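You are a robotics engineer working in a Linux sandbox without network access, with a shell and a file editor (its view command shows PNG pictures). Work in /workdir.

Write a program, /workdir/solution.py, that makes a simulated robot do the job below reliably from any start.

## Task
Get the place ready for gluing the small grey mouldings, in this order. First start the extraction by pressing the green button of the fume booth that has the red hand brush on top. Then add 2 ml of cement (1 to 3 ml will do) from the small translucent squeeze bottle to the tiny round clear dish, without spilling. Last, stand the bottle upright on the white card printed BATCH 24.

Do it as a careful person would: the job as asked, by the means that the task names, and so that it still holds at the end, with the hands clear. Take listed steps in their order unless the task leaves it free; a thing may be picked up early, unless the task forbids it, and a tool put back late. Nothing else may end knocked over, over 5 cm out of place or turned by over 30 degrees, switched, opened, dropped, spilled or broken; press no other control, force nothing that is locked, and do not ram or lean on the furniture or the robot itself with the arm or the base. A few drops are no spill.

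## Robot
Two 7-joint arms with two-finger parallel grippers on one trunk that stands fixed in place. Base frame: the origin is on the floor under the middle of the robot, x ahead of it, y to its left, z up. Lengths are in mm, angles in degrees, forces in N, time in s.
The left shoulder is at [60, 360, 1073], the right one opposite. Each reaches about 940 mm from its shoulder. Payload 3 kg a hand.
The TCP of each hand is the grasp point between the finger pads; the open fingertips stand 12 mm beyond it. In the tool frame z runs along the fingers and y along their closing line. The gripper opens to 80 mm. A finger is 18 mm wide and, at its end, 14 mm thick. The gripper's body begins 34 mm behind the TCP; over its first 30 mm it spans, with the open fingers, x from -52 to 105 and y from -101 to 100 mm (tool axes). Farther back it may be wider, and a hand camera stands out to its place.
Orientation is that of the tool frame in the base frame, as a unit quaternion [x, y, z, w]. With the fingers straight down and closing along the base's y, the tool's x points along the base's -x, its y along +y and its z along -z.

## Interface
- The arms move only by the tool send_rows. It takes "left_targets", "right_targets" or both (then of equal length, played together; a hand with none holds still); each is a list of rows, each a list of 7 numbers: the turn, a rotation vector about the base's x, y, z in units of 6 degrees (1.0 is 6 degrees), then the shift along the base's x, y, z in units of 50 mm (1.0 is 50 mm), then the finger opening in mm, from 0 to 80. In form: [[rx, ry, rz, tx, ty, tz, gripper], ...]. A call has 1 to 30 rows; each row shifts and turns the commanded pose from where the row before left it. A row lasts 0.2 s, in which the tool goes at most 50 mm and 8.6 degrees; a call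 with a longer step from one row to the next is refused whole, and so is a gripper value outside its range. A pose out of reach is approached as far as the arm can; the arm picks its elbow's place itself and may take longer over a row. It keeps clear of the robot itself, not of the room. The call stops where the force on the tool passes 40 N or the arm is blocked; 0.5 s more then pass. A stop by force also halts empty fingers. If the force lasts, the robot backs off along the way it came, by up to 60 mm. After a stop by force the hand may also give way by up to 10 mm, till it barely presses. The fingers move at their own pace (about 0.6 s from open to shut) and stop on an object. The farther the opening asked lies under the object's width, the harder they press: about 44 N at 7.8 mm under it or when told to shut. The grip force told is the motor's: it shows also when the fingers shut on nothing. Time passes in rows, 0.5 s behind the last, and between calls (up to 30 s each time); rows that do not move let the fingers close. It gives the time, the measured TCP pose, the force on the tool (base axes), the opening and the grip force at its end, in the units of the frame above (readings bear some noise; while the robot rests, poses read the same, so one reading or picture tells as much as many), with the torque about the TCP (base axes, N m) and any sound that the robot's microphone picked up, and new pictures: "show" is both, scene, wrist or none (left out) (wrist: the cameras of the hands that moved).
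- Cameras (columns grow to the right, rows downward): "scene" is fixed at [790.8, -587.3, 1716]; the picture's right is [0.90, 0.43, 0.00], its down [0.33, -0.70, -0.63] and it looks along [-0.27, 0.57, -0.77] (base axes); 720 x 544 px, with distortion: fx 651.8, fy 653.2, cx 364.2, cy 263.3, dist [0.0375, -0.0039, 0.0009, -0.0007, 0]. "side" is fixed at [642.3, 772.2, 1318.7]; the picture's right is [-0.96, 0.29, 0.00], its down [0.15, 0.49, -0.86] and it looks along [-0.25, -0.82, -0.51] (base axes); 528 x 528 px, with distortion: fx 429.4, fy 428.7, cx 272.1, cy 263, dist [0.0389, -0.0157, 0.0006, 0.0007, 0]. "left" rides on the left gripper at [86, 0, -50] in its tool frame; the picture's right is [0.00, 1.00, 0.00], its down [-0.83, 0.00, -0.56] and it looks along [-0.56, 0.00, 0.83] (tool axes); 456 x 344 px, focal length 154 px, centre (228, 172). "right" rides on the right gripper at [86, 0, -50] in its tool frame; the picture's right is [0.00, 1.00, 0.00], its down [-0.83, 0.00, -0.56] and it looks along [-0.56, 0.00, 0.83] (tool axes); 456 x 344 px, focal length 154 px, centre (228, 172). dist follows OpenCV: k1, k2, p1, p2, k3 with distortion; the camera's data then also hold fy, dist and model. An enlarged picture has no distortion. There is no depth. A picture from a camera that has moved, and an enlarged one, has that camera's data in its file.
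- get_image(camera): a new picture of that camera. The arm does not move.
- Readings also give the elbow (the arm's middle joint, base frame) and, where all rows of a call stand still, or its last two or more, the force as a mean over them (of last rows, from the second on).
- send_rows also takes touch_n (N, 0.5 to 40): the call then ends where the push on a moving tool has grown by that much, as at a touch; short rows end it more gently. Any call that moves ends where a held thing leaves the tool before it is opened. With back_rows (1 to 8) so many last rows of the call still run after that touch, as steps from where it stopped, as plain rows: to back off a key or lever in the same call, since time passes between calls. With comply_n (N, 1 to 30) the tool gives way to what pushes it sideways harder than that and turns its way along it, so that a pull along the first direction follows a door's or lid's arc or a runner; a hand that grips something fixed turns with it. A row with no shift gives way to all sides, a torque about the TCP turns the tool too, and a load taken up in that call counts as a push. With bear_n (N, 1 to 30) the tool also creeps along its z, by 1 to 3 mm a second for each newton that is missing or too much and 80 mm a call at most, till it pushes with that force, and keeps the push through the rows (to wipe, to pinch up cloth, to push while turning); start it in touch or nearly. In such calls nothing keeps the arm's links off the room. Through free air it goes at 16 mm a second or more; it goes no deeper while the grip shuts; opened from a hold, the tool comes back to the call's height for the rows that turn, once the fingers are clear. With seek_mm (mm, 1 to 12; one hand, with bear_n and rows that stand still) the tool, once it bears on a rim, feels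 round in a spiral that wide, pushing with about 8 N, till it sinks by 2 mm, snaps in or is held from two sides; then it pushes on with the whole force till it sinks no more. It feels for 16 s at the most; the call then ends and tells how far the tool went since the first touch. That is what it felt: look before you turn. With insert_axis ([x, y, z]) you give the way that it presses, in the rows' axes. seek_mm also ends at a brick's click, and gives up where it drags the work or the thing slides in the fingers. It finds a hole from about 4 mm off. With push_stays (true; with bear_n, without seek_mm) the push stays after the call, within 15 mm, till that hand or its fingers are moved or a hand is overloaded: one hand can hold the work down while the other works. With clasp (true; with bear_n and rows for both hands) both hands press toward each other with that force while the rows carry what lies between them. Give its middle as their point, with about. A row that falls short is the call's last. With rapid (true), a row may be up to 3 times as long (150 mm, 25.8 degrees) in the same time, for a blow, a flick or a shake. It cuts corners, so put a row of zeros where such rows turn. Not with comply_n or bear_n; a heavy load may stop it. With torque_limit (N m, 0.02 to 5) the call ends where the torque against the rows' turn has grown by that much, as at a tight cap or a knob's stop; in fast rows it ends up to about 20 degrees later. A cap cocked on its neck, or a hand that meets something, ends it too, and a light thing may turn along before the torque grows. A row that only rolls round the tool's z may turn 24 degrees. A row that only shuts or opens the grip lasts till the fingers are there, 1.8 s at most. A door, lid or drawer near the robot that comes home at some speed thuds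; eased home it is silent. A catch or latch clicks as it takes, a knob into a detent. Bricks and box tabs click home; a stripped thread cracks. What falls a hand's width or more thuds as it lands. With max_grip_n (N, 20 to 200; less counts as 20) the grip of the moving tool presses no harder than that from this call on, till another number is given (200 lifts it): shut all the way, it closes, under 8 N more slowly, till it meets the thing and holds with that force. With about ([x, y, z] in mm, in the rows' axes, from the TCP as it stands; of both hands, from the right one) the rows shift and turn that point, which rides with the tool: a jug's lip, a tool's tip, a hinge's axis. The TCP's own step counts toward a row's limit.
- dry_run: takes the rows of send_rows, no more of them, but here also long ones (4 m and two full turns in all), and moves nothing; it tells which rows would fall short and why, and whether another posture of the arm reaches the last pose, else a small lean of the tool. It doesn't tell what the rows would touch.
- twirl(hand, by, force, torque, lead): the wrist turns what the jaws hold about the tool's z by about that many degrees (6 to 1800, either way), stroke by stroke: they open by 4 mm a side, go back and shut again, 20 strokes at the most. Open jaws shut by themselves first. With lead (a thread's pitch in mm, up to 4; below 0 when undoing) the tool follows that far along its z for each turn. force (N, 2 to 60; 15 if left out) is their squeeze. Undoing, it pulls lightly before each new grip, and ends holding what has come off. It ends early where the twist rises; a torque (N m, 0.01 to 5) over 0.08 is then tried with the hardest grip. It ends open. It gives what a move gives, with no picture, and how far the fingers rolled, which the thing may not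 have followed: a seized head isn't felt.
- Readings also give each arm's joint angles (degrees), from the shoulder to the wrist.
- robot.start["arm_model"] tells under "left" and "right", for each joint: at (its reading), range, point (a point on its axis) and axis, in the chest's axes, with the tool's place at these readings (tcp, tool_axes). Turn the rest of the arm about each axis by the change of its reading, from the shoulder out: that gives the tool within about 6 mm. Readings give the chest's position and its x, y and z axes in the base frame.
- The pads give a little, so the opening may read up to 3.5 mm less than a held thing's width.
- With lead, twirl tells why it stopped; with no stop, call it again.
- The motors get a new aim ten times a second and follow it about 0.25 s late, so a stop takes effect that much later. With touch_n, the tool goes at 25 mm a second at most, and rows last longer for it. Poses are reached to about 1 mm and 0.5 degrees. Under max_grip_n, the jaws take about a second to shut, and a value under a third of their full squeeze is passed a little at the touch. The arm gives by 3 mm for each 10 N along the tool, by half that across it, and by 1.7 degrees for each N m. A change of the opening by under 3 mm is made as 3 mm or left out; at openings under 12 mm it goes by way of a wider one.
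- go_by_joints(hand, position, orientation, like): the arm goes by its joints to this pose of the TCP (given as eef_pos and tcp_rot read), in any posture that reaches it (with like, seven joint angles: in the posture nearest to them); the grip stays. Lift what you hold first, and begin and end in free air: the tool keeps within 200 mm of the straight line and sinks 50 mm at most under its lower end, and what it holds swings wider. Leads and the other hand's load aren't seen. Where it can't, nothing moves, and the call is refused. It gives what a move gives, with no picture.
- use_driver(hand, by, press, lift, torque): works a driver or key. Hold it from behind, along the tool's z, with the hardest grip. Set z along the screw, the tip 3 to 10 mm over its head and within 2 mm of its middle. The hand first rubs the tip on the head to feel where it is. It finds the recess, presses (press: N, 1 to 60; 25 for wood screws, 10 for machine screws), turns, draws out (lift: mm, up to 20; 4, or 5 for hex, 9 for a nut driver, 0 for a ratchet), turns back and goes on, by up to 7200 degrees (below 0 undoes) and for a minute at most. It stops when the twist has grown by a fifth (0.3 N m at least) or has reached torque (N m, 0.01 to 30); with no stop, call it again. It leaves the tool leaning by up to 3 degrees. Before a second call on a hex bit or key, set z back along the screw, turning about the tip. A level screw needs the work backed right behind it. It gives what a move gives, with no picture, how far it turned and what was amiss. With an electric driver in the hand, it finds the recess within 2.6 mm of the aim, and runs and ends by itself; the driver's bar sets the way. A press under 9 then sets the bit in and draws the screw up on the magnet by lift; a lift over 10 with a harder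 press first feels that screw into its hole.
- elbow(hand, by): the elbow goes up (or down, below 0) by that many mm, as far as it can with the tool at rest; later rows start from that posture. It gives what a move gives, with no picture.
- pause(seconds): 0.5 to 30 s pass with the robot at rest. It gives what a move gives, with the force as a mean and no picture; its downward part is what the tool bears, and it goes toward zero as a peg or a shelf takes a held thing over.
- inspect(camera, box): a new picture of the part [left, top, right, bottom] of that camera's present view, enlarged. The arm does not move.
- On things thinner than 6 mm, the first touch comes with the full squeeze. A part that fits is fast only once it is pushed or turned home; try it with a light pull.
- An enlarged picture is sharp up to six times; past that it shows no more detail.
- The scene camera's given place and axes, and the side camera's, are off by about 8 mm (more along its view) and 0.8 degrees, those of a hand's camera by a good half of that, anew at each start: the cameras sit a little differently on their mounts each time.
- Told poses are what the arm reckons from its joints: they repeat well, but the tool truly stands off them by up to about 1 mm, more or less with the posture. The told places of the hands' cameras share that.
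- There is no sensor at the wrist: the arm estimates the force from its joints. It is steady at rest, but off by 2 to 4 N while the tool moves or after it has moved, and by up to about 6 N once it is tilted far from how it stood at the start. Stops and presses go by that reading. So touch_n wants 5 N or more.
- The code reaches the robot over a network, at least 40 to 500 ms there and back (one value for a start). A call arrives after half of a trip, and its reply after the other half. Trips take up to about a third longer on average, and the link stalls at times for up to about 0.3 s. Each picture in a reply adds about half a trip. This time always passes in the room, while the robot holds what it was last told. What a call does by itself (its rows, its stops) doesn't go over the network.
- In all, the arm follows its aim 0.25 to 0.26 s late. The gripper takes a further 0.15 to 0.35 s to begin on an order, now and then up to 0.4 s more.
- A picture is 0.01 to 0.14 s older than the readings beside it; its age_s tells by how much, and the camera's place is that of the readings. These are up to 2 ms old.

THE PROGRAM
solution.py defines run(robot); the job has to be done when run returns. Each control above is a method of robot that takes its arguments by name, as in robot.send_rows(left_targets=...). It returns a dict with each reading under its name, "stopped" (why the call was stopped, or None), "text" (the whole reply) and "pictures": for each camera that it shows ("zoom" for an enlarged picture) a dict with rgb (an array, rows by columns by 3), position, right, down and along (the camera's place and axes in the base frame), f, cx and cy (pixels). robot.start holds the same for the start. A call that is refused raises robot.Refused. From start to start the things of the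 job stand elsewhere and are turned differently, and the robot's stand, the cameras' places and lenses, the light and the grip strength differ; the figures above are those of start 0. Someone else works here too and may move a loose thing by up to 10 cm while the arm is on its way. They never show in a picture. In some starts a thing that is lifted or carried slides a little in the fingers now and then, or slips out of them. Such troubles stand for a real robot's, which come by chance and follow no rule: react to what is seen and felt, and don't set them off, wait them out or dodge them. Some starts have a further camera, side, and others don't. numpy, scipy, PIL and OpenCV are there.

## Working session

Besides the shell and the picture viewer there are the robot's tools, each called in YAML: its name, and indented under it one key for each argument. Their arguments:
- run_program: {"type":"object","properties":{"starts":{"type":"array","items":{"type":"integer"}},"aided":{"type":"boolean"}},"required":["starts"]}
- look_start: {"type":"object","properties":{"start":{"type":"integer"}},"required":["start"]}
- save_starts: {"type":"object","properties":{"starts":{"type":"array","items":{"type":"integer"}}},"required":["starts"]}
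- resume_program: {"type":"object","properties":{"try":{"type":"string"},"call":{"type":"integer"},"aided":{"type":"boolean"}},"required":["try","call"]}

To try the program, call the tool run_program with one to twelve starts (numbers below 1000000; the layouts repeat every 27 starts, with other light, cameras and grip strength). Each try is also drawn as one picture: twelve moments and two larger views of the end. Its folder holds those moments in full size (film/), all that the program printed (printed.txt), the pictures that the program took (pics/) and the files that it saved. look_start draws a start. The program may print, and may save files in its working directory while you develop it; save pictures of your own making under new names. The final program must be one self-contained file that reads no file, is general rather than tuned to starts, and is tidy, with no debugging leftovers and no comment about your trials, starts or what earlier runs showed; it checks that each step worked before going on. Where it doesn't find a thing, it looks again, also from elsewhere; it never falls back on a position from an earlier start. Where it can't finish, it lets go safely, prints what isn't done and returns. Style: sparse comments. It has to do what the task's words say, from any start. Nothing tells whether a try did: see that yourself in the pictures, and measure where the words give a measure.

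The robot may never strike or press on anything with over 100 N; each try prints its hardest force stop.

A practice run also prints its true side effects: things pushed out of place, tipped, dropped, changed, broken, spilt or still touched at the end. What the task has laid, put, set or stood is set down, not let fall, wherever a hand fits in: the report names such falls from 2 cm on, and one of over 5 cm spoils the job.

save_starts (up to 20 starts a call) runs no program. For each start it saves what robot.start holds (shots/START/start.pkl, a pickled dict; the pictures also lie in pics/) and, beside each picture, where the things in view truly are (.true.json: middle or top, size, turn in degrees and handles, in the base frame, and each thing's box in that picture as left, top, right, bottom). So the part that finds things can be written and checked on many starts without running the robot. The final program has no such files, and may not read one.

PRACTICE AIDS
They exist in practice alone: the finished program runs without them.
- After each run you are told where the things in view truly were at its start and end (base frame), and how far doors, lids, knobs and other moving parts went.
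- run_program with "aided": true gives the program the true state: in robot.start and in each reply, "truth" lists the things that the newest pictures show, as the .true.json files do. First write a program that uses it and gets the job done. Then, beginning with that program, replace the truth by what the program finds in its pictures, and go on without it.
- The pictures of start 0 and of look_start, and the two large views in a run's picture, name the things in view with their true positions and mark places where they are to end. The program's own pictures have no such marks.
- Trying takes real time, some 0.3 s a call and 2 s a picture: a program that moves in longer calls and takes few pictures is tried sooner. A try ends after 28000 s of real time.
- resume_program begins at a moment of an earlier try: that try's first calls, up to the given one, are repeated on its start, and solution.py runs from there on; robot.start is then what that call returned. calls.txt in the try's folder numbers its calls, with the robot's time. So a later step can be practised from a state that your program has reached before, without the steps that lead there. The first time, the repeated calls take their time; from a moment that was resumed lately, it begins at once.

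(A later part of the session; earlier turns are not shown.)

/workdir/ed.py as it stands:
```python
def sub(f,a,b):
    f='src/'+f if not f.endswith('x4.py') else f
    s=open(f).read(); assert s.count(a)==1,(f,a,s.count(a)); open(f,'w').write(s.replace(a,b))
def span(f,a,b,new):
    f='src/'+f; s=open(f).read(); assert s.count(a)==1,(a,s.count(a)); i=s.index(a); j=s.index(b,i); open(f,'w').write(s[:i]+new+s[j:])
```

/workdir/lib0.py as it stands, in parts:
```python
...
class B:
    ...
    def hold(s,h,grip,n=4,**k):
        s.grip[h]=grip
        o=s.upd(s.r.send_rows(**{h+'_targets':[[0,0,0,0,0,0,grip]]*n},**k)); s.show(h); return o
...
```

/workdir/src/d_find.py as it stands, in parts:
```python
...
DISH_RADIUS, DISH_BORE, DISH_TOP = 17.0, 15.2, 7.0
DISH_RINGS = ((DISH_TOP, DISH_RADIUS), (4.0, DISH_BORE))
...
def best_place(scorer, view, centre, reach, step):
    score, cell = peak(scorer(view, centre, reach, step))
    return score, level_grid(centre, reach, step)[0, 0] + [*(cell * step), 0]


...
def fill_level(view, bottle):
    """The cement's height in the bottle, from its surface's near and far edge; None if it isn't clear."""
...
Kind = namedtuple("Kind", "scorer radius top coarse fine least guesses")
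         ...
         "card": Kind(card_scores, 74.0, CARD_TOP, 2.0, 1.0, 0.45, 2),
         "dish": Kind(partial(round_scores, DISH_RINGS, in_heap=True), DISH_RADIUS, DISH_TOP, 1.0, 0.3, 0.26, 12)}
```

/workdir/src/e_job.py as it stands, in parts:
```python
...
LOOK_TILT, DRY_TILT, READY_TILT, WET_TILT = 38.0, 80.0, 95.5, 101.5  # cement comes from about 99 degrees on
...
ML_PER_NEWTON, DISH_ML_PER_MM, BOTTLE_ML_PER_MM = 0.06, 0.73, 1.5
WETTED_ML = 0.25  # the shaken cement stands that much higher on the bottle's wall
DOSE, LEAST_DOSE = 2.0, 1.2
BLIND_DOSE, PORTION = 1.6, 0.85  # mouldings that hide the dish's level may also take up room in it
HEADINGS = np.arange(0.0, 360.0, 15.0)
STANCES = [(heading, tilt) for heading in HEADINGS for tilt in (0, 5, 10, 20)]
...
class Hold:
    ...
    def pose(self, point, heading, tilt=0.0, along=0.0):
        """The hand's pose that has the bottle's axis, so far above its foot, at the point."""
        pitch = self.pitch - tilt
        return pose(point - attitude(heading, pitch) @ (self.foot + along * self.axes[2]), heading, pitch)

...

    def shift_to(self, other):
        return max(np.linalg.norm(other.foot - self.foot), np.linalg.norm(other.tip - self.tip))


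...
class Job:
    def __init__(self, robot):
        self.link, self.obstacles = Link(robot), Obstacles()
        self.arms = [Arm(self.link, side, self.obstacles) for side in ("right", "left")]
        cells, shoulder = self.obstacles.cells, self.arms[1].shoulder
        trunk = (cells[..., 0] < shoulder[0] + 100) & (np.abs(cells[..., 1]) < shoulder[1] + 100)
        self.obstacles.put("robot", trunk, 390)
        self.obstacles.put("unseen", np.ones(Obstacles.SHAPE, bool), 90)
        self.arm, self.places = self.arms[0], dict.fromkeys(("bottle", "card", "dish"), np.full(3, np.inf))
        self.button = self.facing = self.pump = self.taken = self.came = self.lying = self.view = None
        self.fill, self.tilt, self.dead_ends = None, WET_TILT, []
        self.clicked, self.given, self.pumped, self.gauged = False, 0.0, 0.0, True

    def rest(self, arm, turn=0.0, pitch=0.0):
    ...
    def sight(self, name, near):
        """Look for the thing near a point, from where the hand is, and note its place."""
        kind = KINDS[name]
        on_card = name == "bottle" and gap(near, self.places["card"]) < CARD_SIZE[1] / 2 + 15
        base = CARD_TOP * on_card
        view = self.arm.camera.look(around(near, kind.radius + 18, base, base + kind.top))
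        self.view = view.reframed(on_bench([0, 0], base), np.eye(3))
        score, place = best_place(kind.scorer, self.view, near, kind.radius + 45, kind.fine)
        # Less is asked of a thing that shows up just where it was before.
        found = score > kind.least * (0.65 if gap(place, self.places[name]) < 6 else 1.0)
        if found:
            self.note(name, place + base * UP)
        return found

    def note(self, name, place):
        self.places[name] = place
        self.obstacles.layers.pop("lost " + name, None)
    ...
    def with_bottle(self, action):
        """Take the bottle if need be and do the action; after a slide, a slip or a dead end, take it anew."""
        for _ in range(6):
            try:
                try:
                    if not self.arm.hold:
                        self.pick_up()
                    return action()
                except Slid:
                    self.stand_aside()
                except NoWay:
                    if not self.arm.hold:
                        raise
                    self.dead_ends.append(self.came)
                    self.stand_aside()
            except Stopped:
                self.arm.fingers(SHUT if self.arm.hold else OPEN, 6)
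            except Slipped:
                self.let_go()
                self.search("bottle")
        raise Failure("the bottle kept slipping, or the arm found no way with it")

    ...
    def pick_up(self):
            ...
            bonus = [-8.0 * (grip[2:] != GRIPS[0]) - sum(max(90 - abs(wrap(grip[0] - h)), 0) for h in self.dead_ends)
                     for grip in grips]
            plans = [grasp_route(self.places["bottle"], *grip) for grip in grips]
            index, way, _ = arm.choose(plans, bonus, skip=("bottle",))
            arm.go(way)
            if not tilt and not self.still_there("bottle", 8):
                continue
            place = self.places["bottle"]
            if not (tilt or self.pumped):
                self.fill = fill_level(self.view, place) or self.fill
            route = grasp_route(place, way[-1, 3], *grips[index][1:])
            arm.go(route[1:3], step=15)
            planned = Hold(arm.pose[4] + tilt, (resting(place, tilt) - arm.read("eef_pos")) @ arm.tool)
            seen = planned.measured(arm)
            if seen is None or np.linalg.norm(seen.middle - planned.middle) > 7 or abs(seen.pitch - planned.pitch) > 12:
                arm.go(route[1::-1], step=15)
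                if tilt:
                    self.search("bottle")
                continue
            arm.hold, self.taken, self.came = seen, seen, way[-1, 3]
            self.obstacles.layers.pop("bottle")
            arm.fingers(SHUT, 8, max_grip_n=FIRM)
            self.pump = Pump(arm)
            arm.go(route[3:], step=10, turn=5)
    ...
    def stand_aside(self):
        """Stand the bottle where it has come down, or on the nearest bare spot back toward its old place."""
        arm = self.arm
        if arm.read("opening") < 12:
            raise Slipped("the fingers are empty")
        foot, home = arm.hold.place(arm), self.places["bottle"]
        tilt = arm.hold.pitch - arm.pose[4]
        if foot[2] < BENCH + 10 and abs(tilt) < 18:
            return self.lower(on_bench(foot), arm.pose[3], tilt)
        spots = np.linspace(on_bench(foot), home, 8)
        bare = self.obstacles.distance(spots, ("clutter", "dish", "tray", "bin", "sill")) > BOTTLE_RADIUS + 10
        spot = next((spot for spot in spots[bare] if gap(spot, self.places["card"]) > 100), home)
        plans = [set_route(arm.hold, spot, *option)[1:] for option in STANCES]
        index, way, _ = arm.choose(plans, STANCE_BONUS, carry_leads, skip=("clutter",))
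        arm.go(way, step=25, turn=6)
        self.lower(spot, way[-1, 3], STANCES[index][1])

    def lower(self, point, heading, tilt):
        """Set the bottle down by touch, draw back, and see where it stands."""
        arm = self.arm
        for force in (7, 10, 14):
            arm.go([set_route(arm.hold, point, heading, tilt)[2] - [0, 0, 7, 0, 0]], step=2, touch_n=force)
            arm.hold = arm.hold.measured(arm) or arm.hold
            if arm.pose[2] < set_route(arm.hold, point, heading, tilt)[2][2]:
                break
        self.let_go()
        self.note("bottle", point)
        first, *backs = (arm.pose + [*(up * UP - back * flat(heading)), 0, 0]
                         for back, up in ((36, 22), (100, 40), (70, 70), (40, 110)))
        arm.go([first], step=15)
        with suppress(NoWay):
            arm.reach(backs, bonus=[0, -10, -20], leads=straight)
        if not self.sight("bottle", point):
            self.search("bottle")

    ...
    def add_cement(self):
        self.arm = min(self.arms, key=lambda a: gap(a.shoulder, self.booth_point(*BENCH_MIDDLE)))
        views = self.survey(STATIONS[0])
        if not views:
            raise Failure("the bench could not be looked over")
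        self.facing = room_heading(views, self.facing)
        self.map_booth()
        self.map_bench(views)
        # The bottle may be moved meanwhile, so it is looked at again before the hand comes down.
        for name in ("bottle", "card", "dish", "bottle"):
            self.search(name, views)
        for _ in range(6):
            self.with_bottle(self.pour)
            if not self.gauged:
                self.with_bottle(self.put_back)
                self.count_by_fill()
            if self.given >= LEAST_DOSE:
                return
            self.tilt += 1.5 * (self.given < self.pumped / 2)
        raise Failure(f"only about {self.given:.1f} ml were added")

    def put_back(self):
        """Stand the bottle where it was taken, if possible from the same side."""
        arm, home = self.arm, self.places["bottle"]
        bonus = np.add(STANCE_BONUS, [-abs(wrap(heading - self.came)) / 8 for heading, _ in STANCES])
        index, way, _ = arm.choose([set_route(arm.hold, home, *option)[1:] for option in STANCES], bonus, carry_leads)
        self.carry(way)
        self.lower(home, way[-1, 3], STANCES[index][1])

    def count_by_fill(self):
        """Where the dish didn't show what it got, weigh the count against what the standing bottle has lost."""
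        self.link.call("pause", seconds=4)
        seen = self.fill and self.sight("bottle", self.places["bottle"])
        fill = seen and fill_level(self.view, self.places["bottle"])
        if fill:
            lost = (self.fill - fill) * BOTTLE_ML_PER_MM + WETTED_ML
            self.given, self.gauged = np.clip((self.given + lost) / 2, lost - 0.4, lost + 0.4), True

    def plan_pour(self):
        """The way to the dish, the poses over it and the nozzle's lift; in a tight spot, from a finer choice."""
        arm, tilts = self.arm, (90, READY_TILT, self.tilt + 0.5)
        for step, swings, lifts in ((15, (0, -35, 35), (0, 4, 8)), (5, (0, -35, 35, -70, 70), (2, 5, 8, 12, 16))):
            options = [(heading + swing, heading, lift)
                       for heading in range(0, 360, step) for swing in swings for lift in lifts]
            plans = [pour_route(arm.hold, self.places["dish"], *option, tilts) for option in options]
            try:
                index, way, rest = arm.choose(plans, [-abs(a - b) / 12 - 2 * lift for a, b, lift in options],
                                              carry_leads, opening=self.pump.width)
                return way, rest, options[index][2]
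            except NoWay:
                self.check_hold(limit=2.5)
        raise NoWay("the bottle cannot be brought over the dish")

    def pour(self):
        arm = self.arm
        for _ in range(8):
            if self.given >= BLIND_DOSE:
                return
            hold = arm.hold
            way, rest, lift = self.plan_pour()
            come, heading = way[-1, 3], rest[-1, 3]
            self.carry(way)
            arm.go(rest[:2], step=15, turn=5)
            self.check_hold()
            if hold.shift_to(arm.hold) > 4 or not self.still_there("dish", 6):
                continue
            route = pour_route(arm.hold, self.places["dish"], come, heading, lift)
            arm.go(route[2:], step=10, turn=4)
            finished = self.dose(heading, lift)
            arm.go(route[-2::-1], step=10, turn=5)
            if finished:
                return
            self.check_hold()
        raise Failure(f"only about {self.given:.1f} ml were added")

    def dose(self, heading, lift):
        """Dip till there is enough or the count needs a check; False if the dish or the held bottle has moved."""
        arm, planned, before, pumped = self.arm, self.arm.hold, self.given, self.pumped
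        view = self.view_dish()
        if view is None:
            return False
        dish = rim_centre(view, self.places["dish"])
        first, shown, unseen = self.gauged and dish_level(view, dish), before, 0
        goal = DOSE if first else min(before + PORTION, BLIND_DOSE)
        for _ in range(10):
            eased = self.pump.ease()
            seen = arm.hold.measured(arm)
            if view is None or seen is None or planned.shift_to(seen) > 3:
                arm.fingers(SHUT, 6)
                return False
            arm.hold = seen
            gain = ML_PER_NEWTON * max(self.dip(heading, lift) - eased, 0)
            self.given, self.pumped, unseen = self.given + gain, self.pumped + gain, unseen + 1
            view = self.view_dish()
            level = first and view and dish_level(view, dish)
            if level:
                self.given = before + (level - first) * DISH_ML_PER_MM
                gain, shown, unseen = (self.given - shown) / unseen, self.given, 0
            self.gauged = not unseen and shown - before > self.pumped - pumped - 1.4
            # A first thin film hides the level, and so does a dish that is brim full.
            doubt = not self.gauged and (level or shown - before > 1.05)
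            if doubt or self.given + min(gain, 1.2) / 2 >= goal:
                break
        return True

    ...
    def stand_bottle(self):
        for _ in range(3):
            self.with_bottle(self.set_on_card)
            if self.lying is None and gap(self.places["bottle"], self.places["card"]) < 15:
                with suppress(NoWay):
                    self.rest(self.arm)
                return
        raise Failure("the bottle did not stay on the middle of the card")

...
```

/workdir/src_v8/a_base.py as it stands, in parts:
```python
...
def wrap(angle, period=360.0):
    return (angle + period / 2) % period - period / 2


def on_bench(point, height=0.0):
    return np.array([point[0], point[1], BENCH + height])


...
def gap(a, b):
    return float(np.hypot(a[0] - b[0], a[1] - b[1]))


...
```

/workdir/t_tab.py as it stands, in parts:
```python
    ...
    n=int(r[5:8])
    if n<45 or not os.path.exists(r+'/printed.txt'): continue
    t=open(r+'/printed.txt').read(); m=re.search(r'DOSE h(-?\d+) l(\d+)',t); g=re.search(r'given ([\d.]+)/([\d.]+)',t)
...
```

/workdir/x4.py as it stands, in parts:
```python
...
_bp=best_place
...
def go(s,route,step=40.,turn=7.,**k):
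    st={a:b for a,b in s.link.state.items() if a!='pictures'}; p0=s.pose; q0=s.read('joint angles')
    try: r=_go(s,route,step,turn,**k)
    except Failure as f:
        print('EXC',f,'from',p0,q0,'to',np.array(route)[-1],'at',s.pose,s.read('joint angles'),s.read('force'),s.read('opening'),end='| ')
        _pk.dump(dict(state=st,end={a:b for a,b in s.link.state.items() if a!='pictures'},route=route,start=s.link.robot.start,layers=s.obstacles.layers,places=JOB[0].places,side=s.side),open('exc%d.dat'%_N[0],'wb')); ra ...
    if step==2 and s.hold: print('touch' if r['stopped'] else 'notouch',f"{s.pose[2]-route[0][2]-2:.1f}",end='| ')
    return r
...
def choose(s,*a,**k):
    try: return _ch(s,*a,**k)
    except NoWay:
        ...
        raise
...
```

```bash
cd /workdir && grep -l "FILL lost" runs/0[67]*/printed.txt | while read f; do n=$(grep -o "DOSE" $f | wc -l); if grep -q "L None" $f; then echo "== $f"; grep -o "DOSE h[-0-9]* l[0-9]*\|>[0-9.]*\|L [A-Za-z0-9.]*\|given [0-9./]*\|FILL lost [-0-9.]*" $f | tr '\n' ' '; echo; fi; done | sed 's/runs\///; s/\/printed.txt//' | cut -c1-330
```

```text
== 070_start327
L 23.6 DOSE h30 l8 L None >20.8 >20.6 given 0.93/0.93 FILL lost 1.22 DOSE h45 l4 L None >20.8 given 1.59/1.45 FILL lost 2.27 FILL lost 1.38 
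== 070_start330
L 24.55 DOSE h-300 l8 L 4.2 >16.0 L 4.1 >16.9 L None >16.5 L 5.7 >16.7 L 5.8 >16.3 L 6.5 >16.4 L 6.9 given 1.97/1.69 FILL lost 2.05 
== 070_start331
L NO L 24.45 DOSE h-60 l0 L 4.4 >20.2 L None >19.0 L None >19.7 L 5.8 >19.7 L 6.7 given 1.68/1.63 FILL lost 1.15 
== 070_start332
L 24.25 DOSE h-90 l4 L 3.7 >18.1 L None >18.1 L None >18.1 L 5.4 >17.8 L 6.1 given 1.75/1.33 FILL lost 1.15 
== 070_start352
L 24.25 DOSE h-330 l4 L None >16.3 >16.4 >15.9 >15.9 >16.0 given 0.79/0.79 FILL lost 1.07 DOSE h45 l4 L None >16.1 >16.4 >16.1 >16.0 >16.5 given 1.71/1.57 FILL lost 2.12 FILL lost 2.12 
== 070_start353
L 24.05 DOSE h-105 l0 L 4.4 >20.2 L None >20.8 L 5.5 >20.2 L 6.1 >20.6 L 7.2 given 2.04/2.24 FILL lost 1.52 
== 070_start365
L 24.25 DOSE h-330 l0 L None >19.4 >19.8 given 0.80/0.80 FILL lost 1.15 DOSE h-330 l0 L None >19.8 given 1.42/1.25 FILL lost 1.60 FILL lost 1.67 
== 070_start374
L 24.2 DOSE h-285 l4 L None >18.0 >18.0 given 0.78/0.78 FILL lost 1.15 DOSE h-285 l0 L None >18.0 >18.0 given 1.76/1.58 FILL lost 2.35 FILL lost 1.82 
== 071_start405
L 25.1 DOSE h210 l8 L 4.4 >21.6 L None >20.8 L 5.6 >21.1 L 6.4 >21.0 L 7.7 given 2.41/2.39 FILL lost 3.62 
== 071_start407
L 23.85 DOSE h-105 l0 L 4.4 >18.3 L None >18.3 L 6.1 >18.8 L 6.2 >18.2 L 7.3 given 2.12/1.70 FILL lost 1.67 
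== 071_start409
L 24.45 DOSE h240 l4 L 4.6 >21.1 L None >20.6 L 6.0 >20.3 L 7.2 given 1.90/1.60 FILL lost 2.35 
== 071_start410
L 24.6 DOSE h-345 l0 L 4.8 >20.1 L None >19.7 L None >19.9 L 6.3 >19.7 L 6.7 >20.1 L 7.2 >19.9 L 7.6 given 2.04/2.23 FILL lost 2.65 
== 071_start411
L 23.95 DOSE h90 l8 L 4.4 >17.8 L None >17.5 L None >17.9 L 5.7 >17.6 L 6.0 >17.3 L 6.5 >17.5 L 7.1 given 1.97/1.98 FILL lost 1.75 
== 071_start412
L 24.1 DOSE h-60 l0 L 4.8 >20.4 L None >19.2 L None >19.9 L 6.2 >18.9 L 6.4 >19.8 L 7.2 given 1.75/2.05 FILL lost 1.22 
== 071_start413
L 24.4 DOSE h-90 l0 L 4.5 >19.5 L None >19.8 L None >20.0 L 6.1 >20.1 L 7.2 given 1.97/1.82 FILL lost 2.27 
== 071_start414
L 24.5 DOSE h-270 l4 L 4.3 >19.0 L 4.2 >19.0 L None >18.8 L 5.6 >19.0 L 6.2 >19.1 L 6.6 >19.2 L 6.2 >18.4 L 7.5 given 2.34/2.39 FILL lost 3.32 
== 071_start415
L 23.55 DOSE h60 l0 L 4.4 >19.3 L None >19.2 L 6.0 given 1.17/1.03 DOSE h60 l0 L 6.4 >19.9 L 7.3 given 1.83/1.45 FILL lost 0.70 
== 071_start417
L 24.65 DOSE h-120 l0 L 4.7 >19.8 L None >19.4 L None >19.0 L 7.0 >19.6 L 7.4 given 1.97/1.58 FILL lost 1.75 
== 071_start418
L 24.2 DOSE h180 l0 L 4.4 >20.3 L None >20.2 L None >20.4 L 6.1 >20.5 L 6.8 given 1.75/2.15 FILL lost 2.50 
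== 072_start419
L 24.75 DOSE h-330 l0 L None >19.8 >19.7 given 0.82/0.82 FILL lost 0.92 DOSE h-330 l0 L None >19.7 given 1.41/1.36 FILL lost 1.60 FILL lost 1.37 
== 072_start420
L 24.2 DOSE h90 l0 L 4.3 >18.5 L None >18.8 L None >18.6 L 5.4 >17.4 L 6.2 >18.7 L 6.8 given 1.83/1.98 FILL lost 0.25 
== 072_start421
L 24.55 DOSE h90 l8 L 4.3 >18.2 L None >18.4 L None >18.7 L 5.8 >18.4 L 6.6 >18.7 L 6.9 given 1.90/1.69 FILL lost 2.20 
== 072_start422
L 24.6 DOSE h60 l0 L 3.2 >19.7 L None >18.9 L None >18.8 L 4.9 >19.2 L 5.7 given 1.83/1.44 FILL lost 2.50 
== 072_start423
L 24.6 DOSE h-315 l8 L 4.5 >20.7 L None >20.4 L 5.7 >20.5 L 6.6 >20.9 L 7.2 given 1.97/1.79 FILL lost 2.35 
== 072_start424
L 24.5 DOSE h75 l0 L 4.0 >19.6 L None >18.6 L None >19.2 L 6.2 >18.9 L 7.0 given 2.19/1.68 FILL lost 2.12 
== 072_start425
L 24.55 DOSE h255 l4 L 4.8 >19.1 L None >18.3 L None >18.7 L 6.5 >19.4 L 6.8 >19.1 L 7.4 given 1.90/1.78 FILL lost 1.97 
== 072_start426
L 24.2 DOSE h105 l0 L 4.5 >17.8 L None >17.6 L None >17.6 L 6.1 >17.8 L 6.8 >17.9 L 7.4 given 2.12/1.66 FILL lost 1.15 
== 072_start427
L 24.4 DOSE h-15 l0 L 4.8 >17.4 L 4.7 >17.0 L None >17.3 L 6.2 >17.1 L 6.7 >17.1 L 6.9 >17.2 L 7.3 >16.8 L 7.7 given 2.12/2.24 FILL lost 2.50 
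== 072_start428
L 23.55 DOSE h-285 l0 L None >18.1 >17.9 given 0.80/0.80 FILL lost 0.18 DOSE h-285 l0 L None >17.8 >18.2 given 1.28/1.60 FILL lost 1.15 FILL lost 1.00 
== 072_start429
L 24.05 DOSE h75 l0 L 4.2 >18.3 L None >18.2 L 6.2 >18.2 L 6.7 given 1.83/1.23 FILL lost 1.37 
== 072_start430
L 24.55 DOSE h-285 l0 L 4.3 >15.8 L 4.1 >16.4 L None >15.9 L None >15.8 L 5.8 >16.3 L 6.4 >15.5 L 6.2 >15.9 L 6.8 given 1.83/2.05 FILL lost 2.12 
== 073_start433
L 23.65 DOSE h-315 l8 L None >20.0 >19.9 given 1.10/1.10 FILL lost 2.87 FILL lost 3.10 
== 073_start435
L 24.95 DOSE h45 l4 L None >19.5 >20.3 given 0.82/0.82 FILL lost 0.70 
== 073_start438
L 24.6 DOSE h75 l8 L 5.0 >18.0 L None >18.5 L None >18.3 L 6.8 >18.0 L 7.6 given 1.90/1.68 FILL lost 0.92 
== 073_start439
L 23.7 DOSE h-75 l0 L 4.8 >17.8 L None >18.0 L None >17.9 L 6.6 >17.9 L 7.0 >18.2 L 7.4 given 1.90/1.84 FILL lost 2.27 
== 073_start440
L 24.35 DOSE h-90 l0 L 4.4 >20.2 L None >20.3 L 6.1 >20.5 L 6.9 given 1.83/1.68 FILL lost 1.60 
== 073_start442
L 24.6 DOSE h75 l0 L 4.4 >20.6 L None >20.8 L None >21.2 L 5.9 >20.5 L 6.6 >20.7 L 6.8 >20.0 L 7.4 given 2.19/2.62 FILL lost 3.17 
== 073_start444
L 24.9 L 24.55 DOSE h-120 l0 L 5.0 >19.7 L None >19.4 L 6.7 >19.7 L 7.1 >19.8 L 7.8 given 2.04/1.91 FILL lost 2.20 
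== 073_start448
L 24.35 DOSE h75 l0 L 4.3 >20.4 L None >20.6 L 5.9 >20.5 L 6.5 >20.5 L 7.1 given 2.04/1.64 FILL lost 2.12 
== 073_start452
L 24.2 DOSE h225 l8 L 4.6 >20.1 L None >19.6 L 6.0 >19.9 L 7.2 given 1.90/1.30 FILL lost 2.27 
== 073_start457
L 23.9 DOSE h-105 l0 L 4.4 >17.6 L None >18.2 L 5.7 >17.6 L 5.9 >17.3 L 6.4 >17.7 L 6.8 >17.2 L 7.2 given 2.04/1.97 FILL lost 1.75 
```

```bash
cd /workdir && cat > p.py <<'EOF'
from ed import *
f='e_job.py'
sub(f,'''DOSE, LEAST_DOSE = 2.0, 1.2
BLIND_DOSE, PORTION = 1.6, 0.85  # mouldings that hide the dish's level may also take up room in it
''','''DOSE, LEAST_DOSE = 2.0, 1.4
PORTION = 0.4  # given between two checks where mouldings hide the dish's level, as they may take up room in it
''')
sub(f,'''        self.button = self.facing = self.pump = self.taken = self.came = self.lying = self.view = None
        self.fill, self.tilt, self.dead_ends = None, WET_TILT, []
        self.clicked, self.given, self.pumped, self.gauged = False, 0.0, 0.0, True
''','''        self.button, self.facing, self.clicked = None, None, False
        self.view, self.home, self.fill, self.lying, self.leaning = None, None, None, None, False
        self.pump, self.taken, self.came, self.dead_ends = None, None, None, []
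        self.tilt, self.heading, self.leaky = WET_TILT, None, []
        self.given, self.pumped, self.gauged = 0.0, 0.0, True
''')
sub(f,'''        score, place = best_place(kind.scorer, self.view, near, kind.radius + 45, kind.fine)
        # Less is asked of a thing that shows up just where it was before.
        found = score > kind.least * (0.65 if gap(place, self.places[name]) < 6 else 1.0)
        if found:
''','''        score, place = best_place(kind.scorer, self.view, near, kind.radius + 45, kind.fine)
        # Less is asked of a thing that shows up just where it was before.
        found = score > kind.least * (0.65 if gap(place, self.places[name]) < 6 else 1.0)
        if name == "bottle" and not found and score > kind.least / 2:
            score, place = leaning_fit(self.view, place)
            found = score > LEANING_LEAST * (0.75 if gap(place, self.places[name]) < 8 else 1.0)
            self.leaning |= found
        if found:
''')
sub(f,'''            if not (tilt or self.pumped):
                self.fill = fill_level(self.view, place) or self.fill
''','''            if not (tilt or self.leaning):
                self.home = place
                self.fill = not self.pumped and fill_level(self.view, place) or self.fill
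''')
sub(f,'''            if seen is None or np.linalg.norm(seen.middle - planned.middle) > 7 or abs(seen.pitch - planned.pitch) > 12:
''','''            if seen is None or not planned.allows(seen):
''')
sub(f,'''    def shift_to(self, other):
''','''    def allows(self, other):
        """Whether open fingers that are set for this hold can take a bottle which sits like the other."""
        x, y, z = other.middle - self.middle
        return np.hypot(x, z) < 7 and abs(y) < 15 and abs(other.pitch - self.pitch) < 18

    def shift_to(self, other):
''')
sub(f,'''        foot, home = arm.hold.place(arm), self.places["bottle"]
        tilt = arm.hold.pitch - arm.pose[4]
''','''        foot, tilt = arm.hold.place(arm), arm.hold.pitch - arm.pose[4]
''')
sub(f,"np.linspace(on_bench(foot), home, 8)","np.linspace(on_bench(foot), self.home, 8)")
sub(f,'''self.places["card"]) > 100), home)''','''self.places["card"]) > 100), self.home)''')
sub(f,'''        self.note("bottle", point)
        first,''','''        self.note("bottle", point)
        self.leaning = False
        first,''')
span(f,'''        for _ in range(6):
            self.with_bottle(self.pour)''','''            if self.given >= LEAST_DOSE:
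                return
            self.tilt''','''        self.home = self.places["bottle"]
        for _ in range(9):
            before = self.given
            self.with_bottle(self.pour)
            if not self.gauged and (self.given < LEAST_DOSE or self.given - before > 2 * PORTION):
                self.with_bottle(self.put_back)
                self.count_by_fill()
''')
sub(f,'''        """Stand the bottle where it was taken, if possible from the same side."""
        arm, home = self.arm, self.places["bottle"]
''','''        """Stand the bottle where it last stood upright, if possible from the same side."""
        arm, home = self.arm, self.home
''')
sub(f,'''        seen = self.fill and self.sight("bottle", self.places["bottle"])
        fill = seen and fill_level(self.view, self.places["bottle"])
        if fill:
            lost = (self.fill - fill) * BOTTLE_ML_PER_MM + WETTED_ML
''','''        seen = self.fill and self.sight("bottle", self.places["bottle"]) and not self.leaning
        fill = seen and fill_level(self.view, self.places["bottle"])
        if fill:
            lost = (self.fill - fill) * BOTTLE_ML_PER_MM + WETTED_ML
            if lost > self.given + 0.65:
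                self.leaky.append(self.heading)
''')
sub(f,'''            try:
                index, way, rest = arm.choose(plans, [-abs(a - b) / 12 - 2 * lift for a, b, lift in options],
                                              carry_leads, opening=self.pump.width)
''','''            bonus = [-abs(come - heading) / 12 - 2.6 * lift - sum(30 * (abs(wrap(heading - h)) < 8) for h in self.leaky)
                     for come, heading, lift in options]
            try:
                index, way, rest = arm.choose(plans, bonus, carry_leads, opening=self.pump.width)
''')
sub(f,"if self.given >= BLIND_DOSE:","if self.given >= LEAST_DOSE:")
sub(f,"come, heading = way[-1, 3], rest[-1, 3]","come, self.heading = way[-1, 3], rest[-1, 3]")
sub(f,'''come, heading, lift)
            arm.go(route[2:], step=10, turn=4)
            finished = self.dose(heading, lift)''','''come, self.heading, lift)
            arm.go(route[2:], step=10, turn=4)
            finished = self.dose(self.heading, lift)''')
sub(f,"min(before + PORTION, BLIND_DOSE)","before + PORTION")
sub(f,'''            if self.lying is None and gap(''','''            if self.lying is None and not self.leaning and gap(''')
sub('d_find.py','''"dish": Kind(partial(round_scores, DISH_RINGS, in_heap=True), DISH_RADIUS, DISH_TOP, 1.0, 0.3, 0.26, 12)}
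''','''"dish": Kind(partial(round_scores, DISH_RINGS, in_heap=True), DISH_RADIUS, DISH_TOP, 1.0, 0.3, 0.26, 12)}
LEANING_LEAST = 0.32
''')
EOF
python p.py && cat >> x4.py <<'EOF'
_lf=leaning_fit
def leaning_fit(v,p):
    r=_lf(v,p); print('LEAN %.2f'%r[0],r[1][:2],end='| '); _bp.last=r; return r
EOF
python build.py dev.py x4.py && awk 'length>120' src/*.py; cat runs/073_start435/calls.txt | awk 'NR>=95 && NR<=125' | cut -c1-140; (time python t_sim.py 0 16) 2>&1 | tail -8
```

```text
95 143.3 s inspect
96 145.0 s send_rows
97 145.0 s inspect
98 145.1 s inspect
99 145.2 s inspect
100 145.4 s inspect
101 149.8 s send_rows
102 149.8 s inspect
103 152.7 s send_rows
104 152.7 s inspect
105 154.0 s send_rows
106 154.1 s inspect
107 162.9 s send_rows
108 162.9 s inspect
109 167.7 s send_rows
110 167.7 s inspect
111 171.6 s send_rows
112 171.6 s inspect
113 178.8 s send_rows
114 178.8 s inspect
115 178.9 s inspect
116 179.0 s inspect
117 179.1 s inspect
118 181.6 s send_rows
119 181.7 s inspect
120 181.8 s inspect
121 181.9 s inspect
122 182.0 s inspect
123 186.8 s send_rows
124 186.9 s inspect
125 190.3 s send_rows
16 of 16

real	0m40.750s
user	1m18.622s
sys	0m0.879s
```

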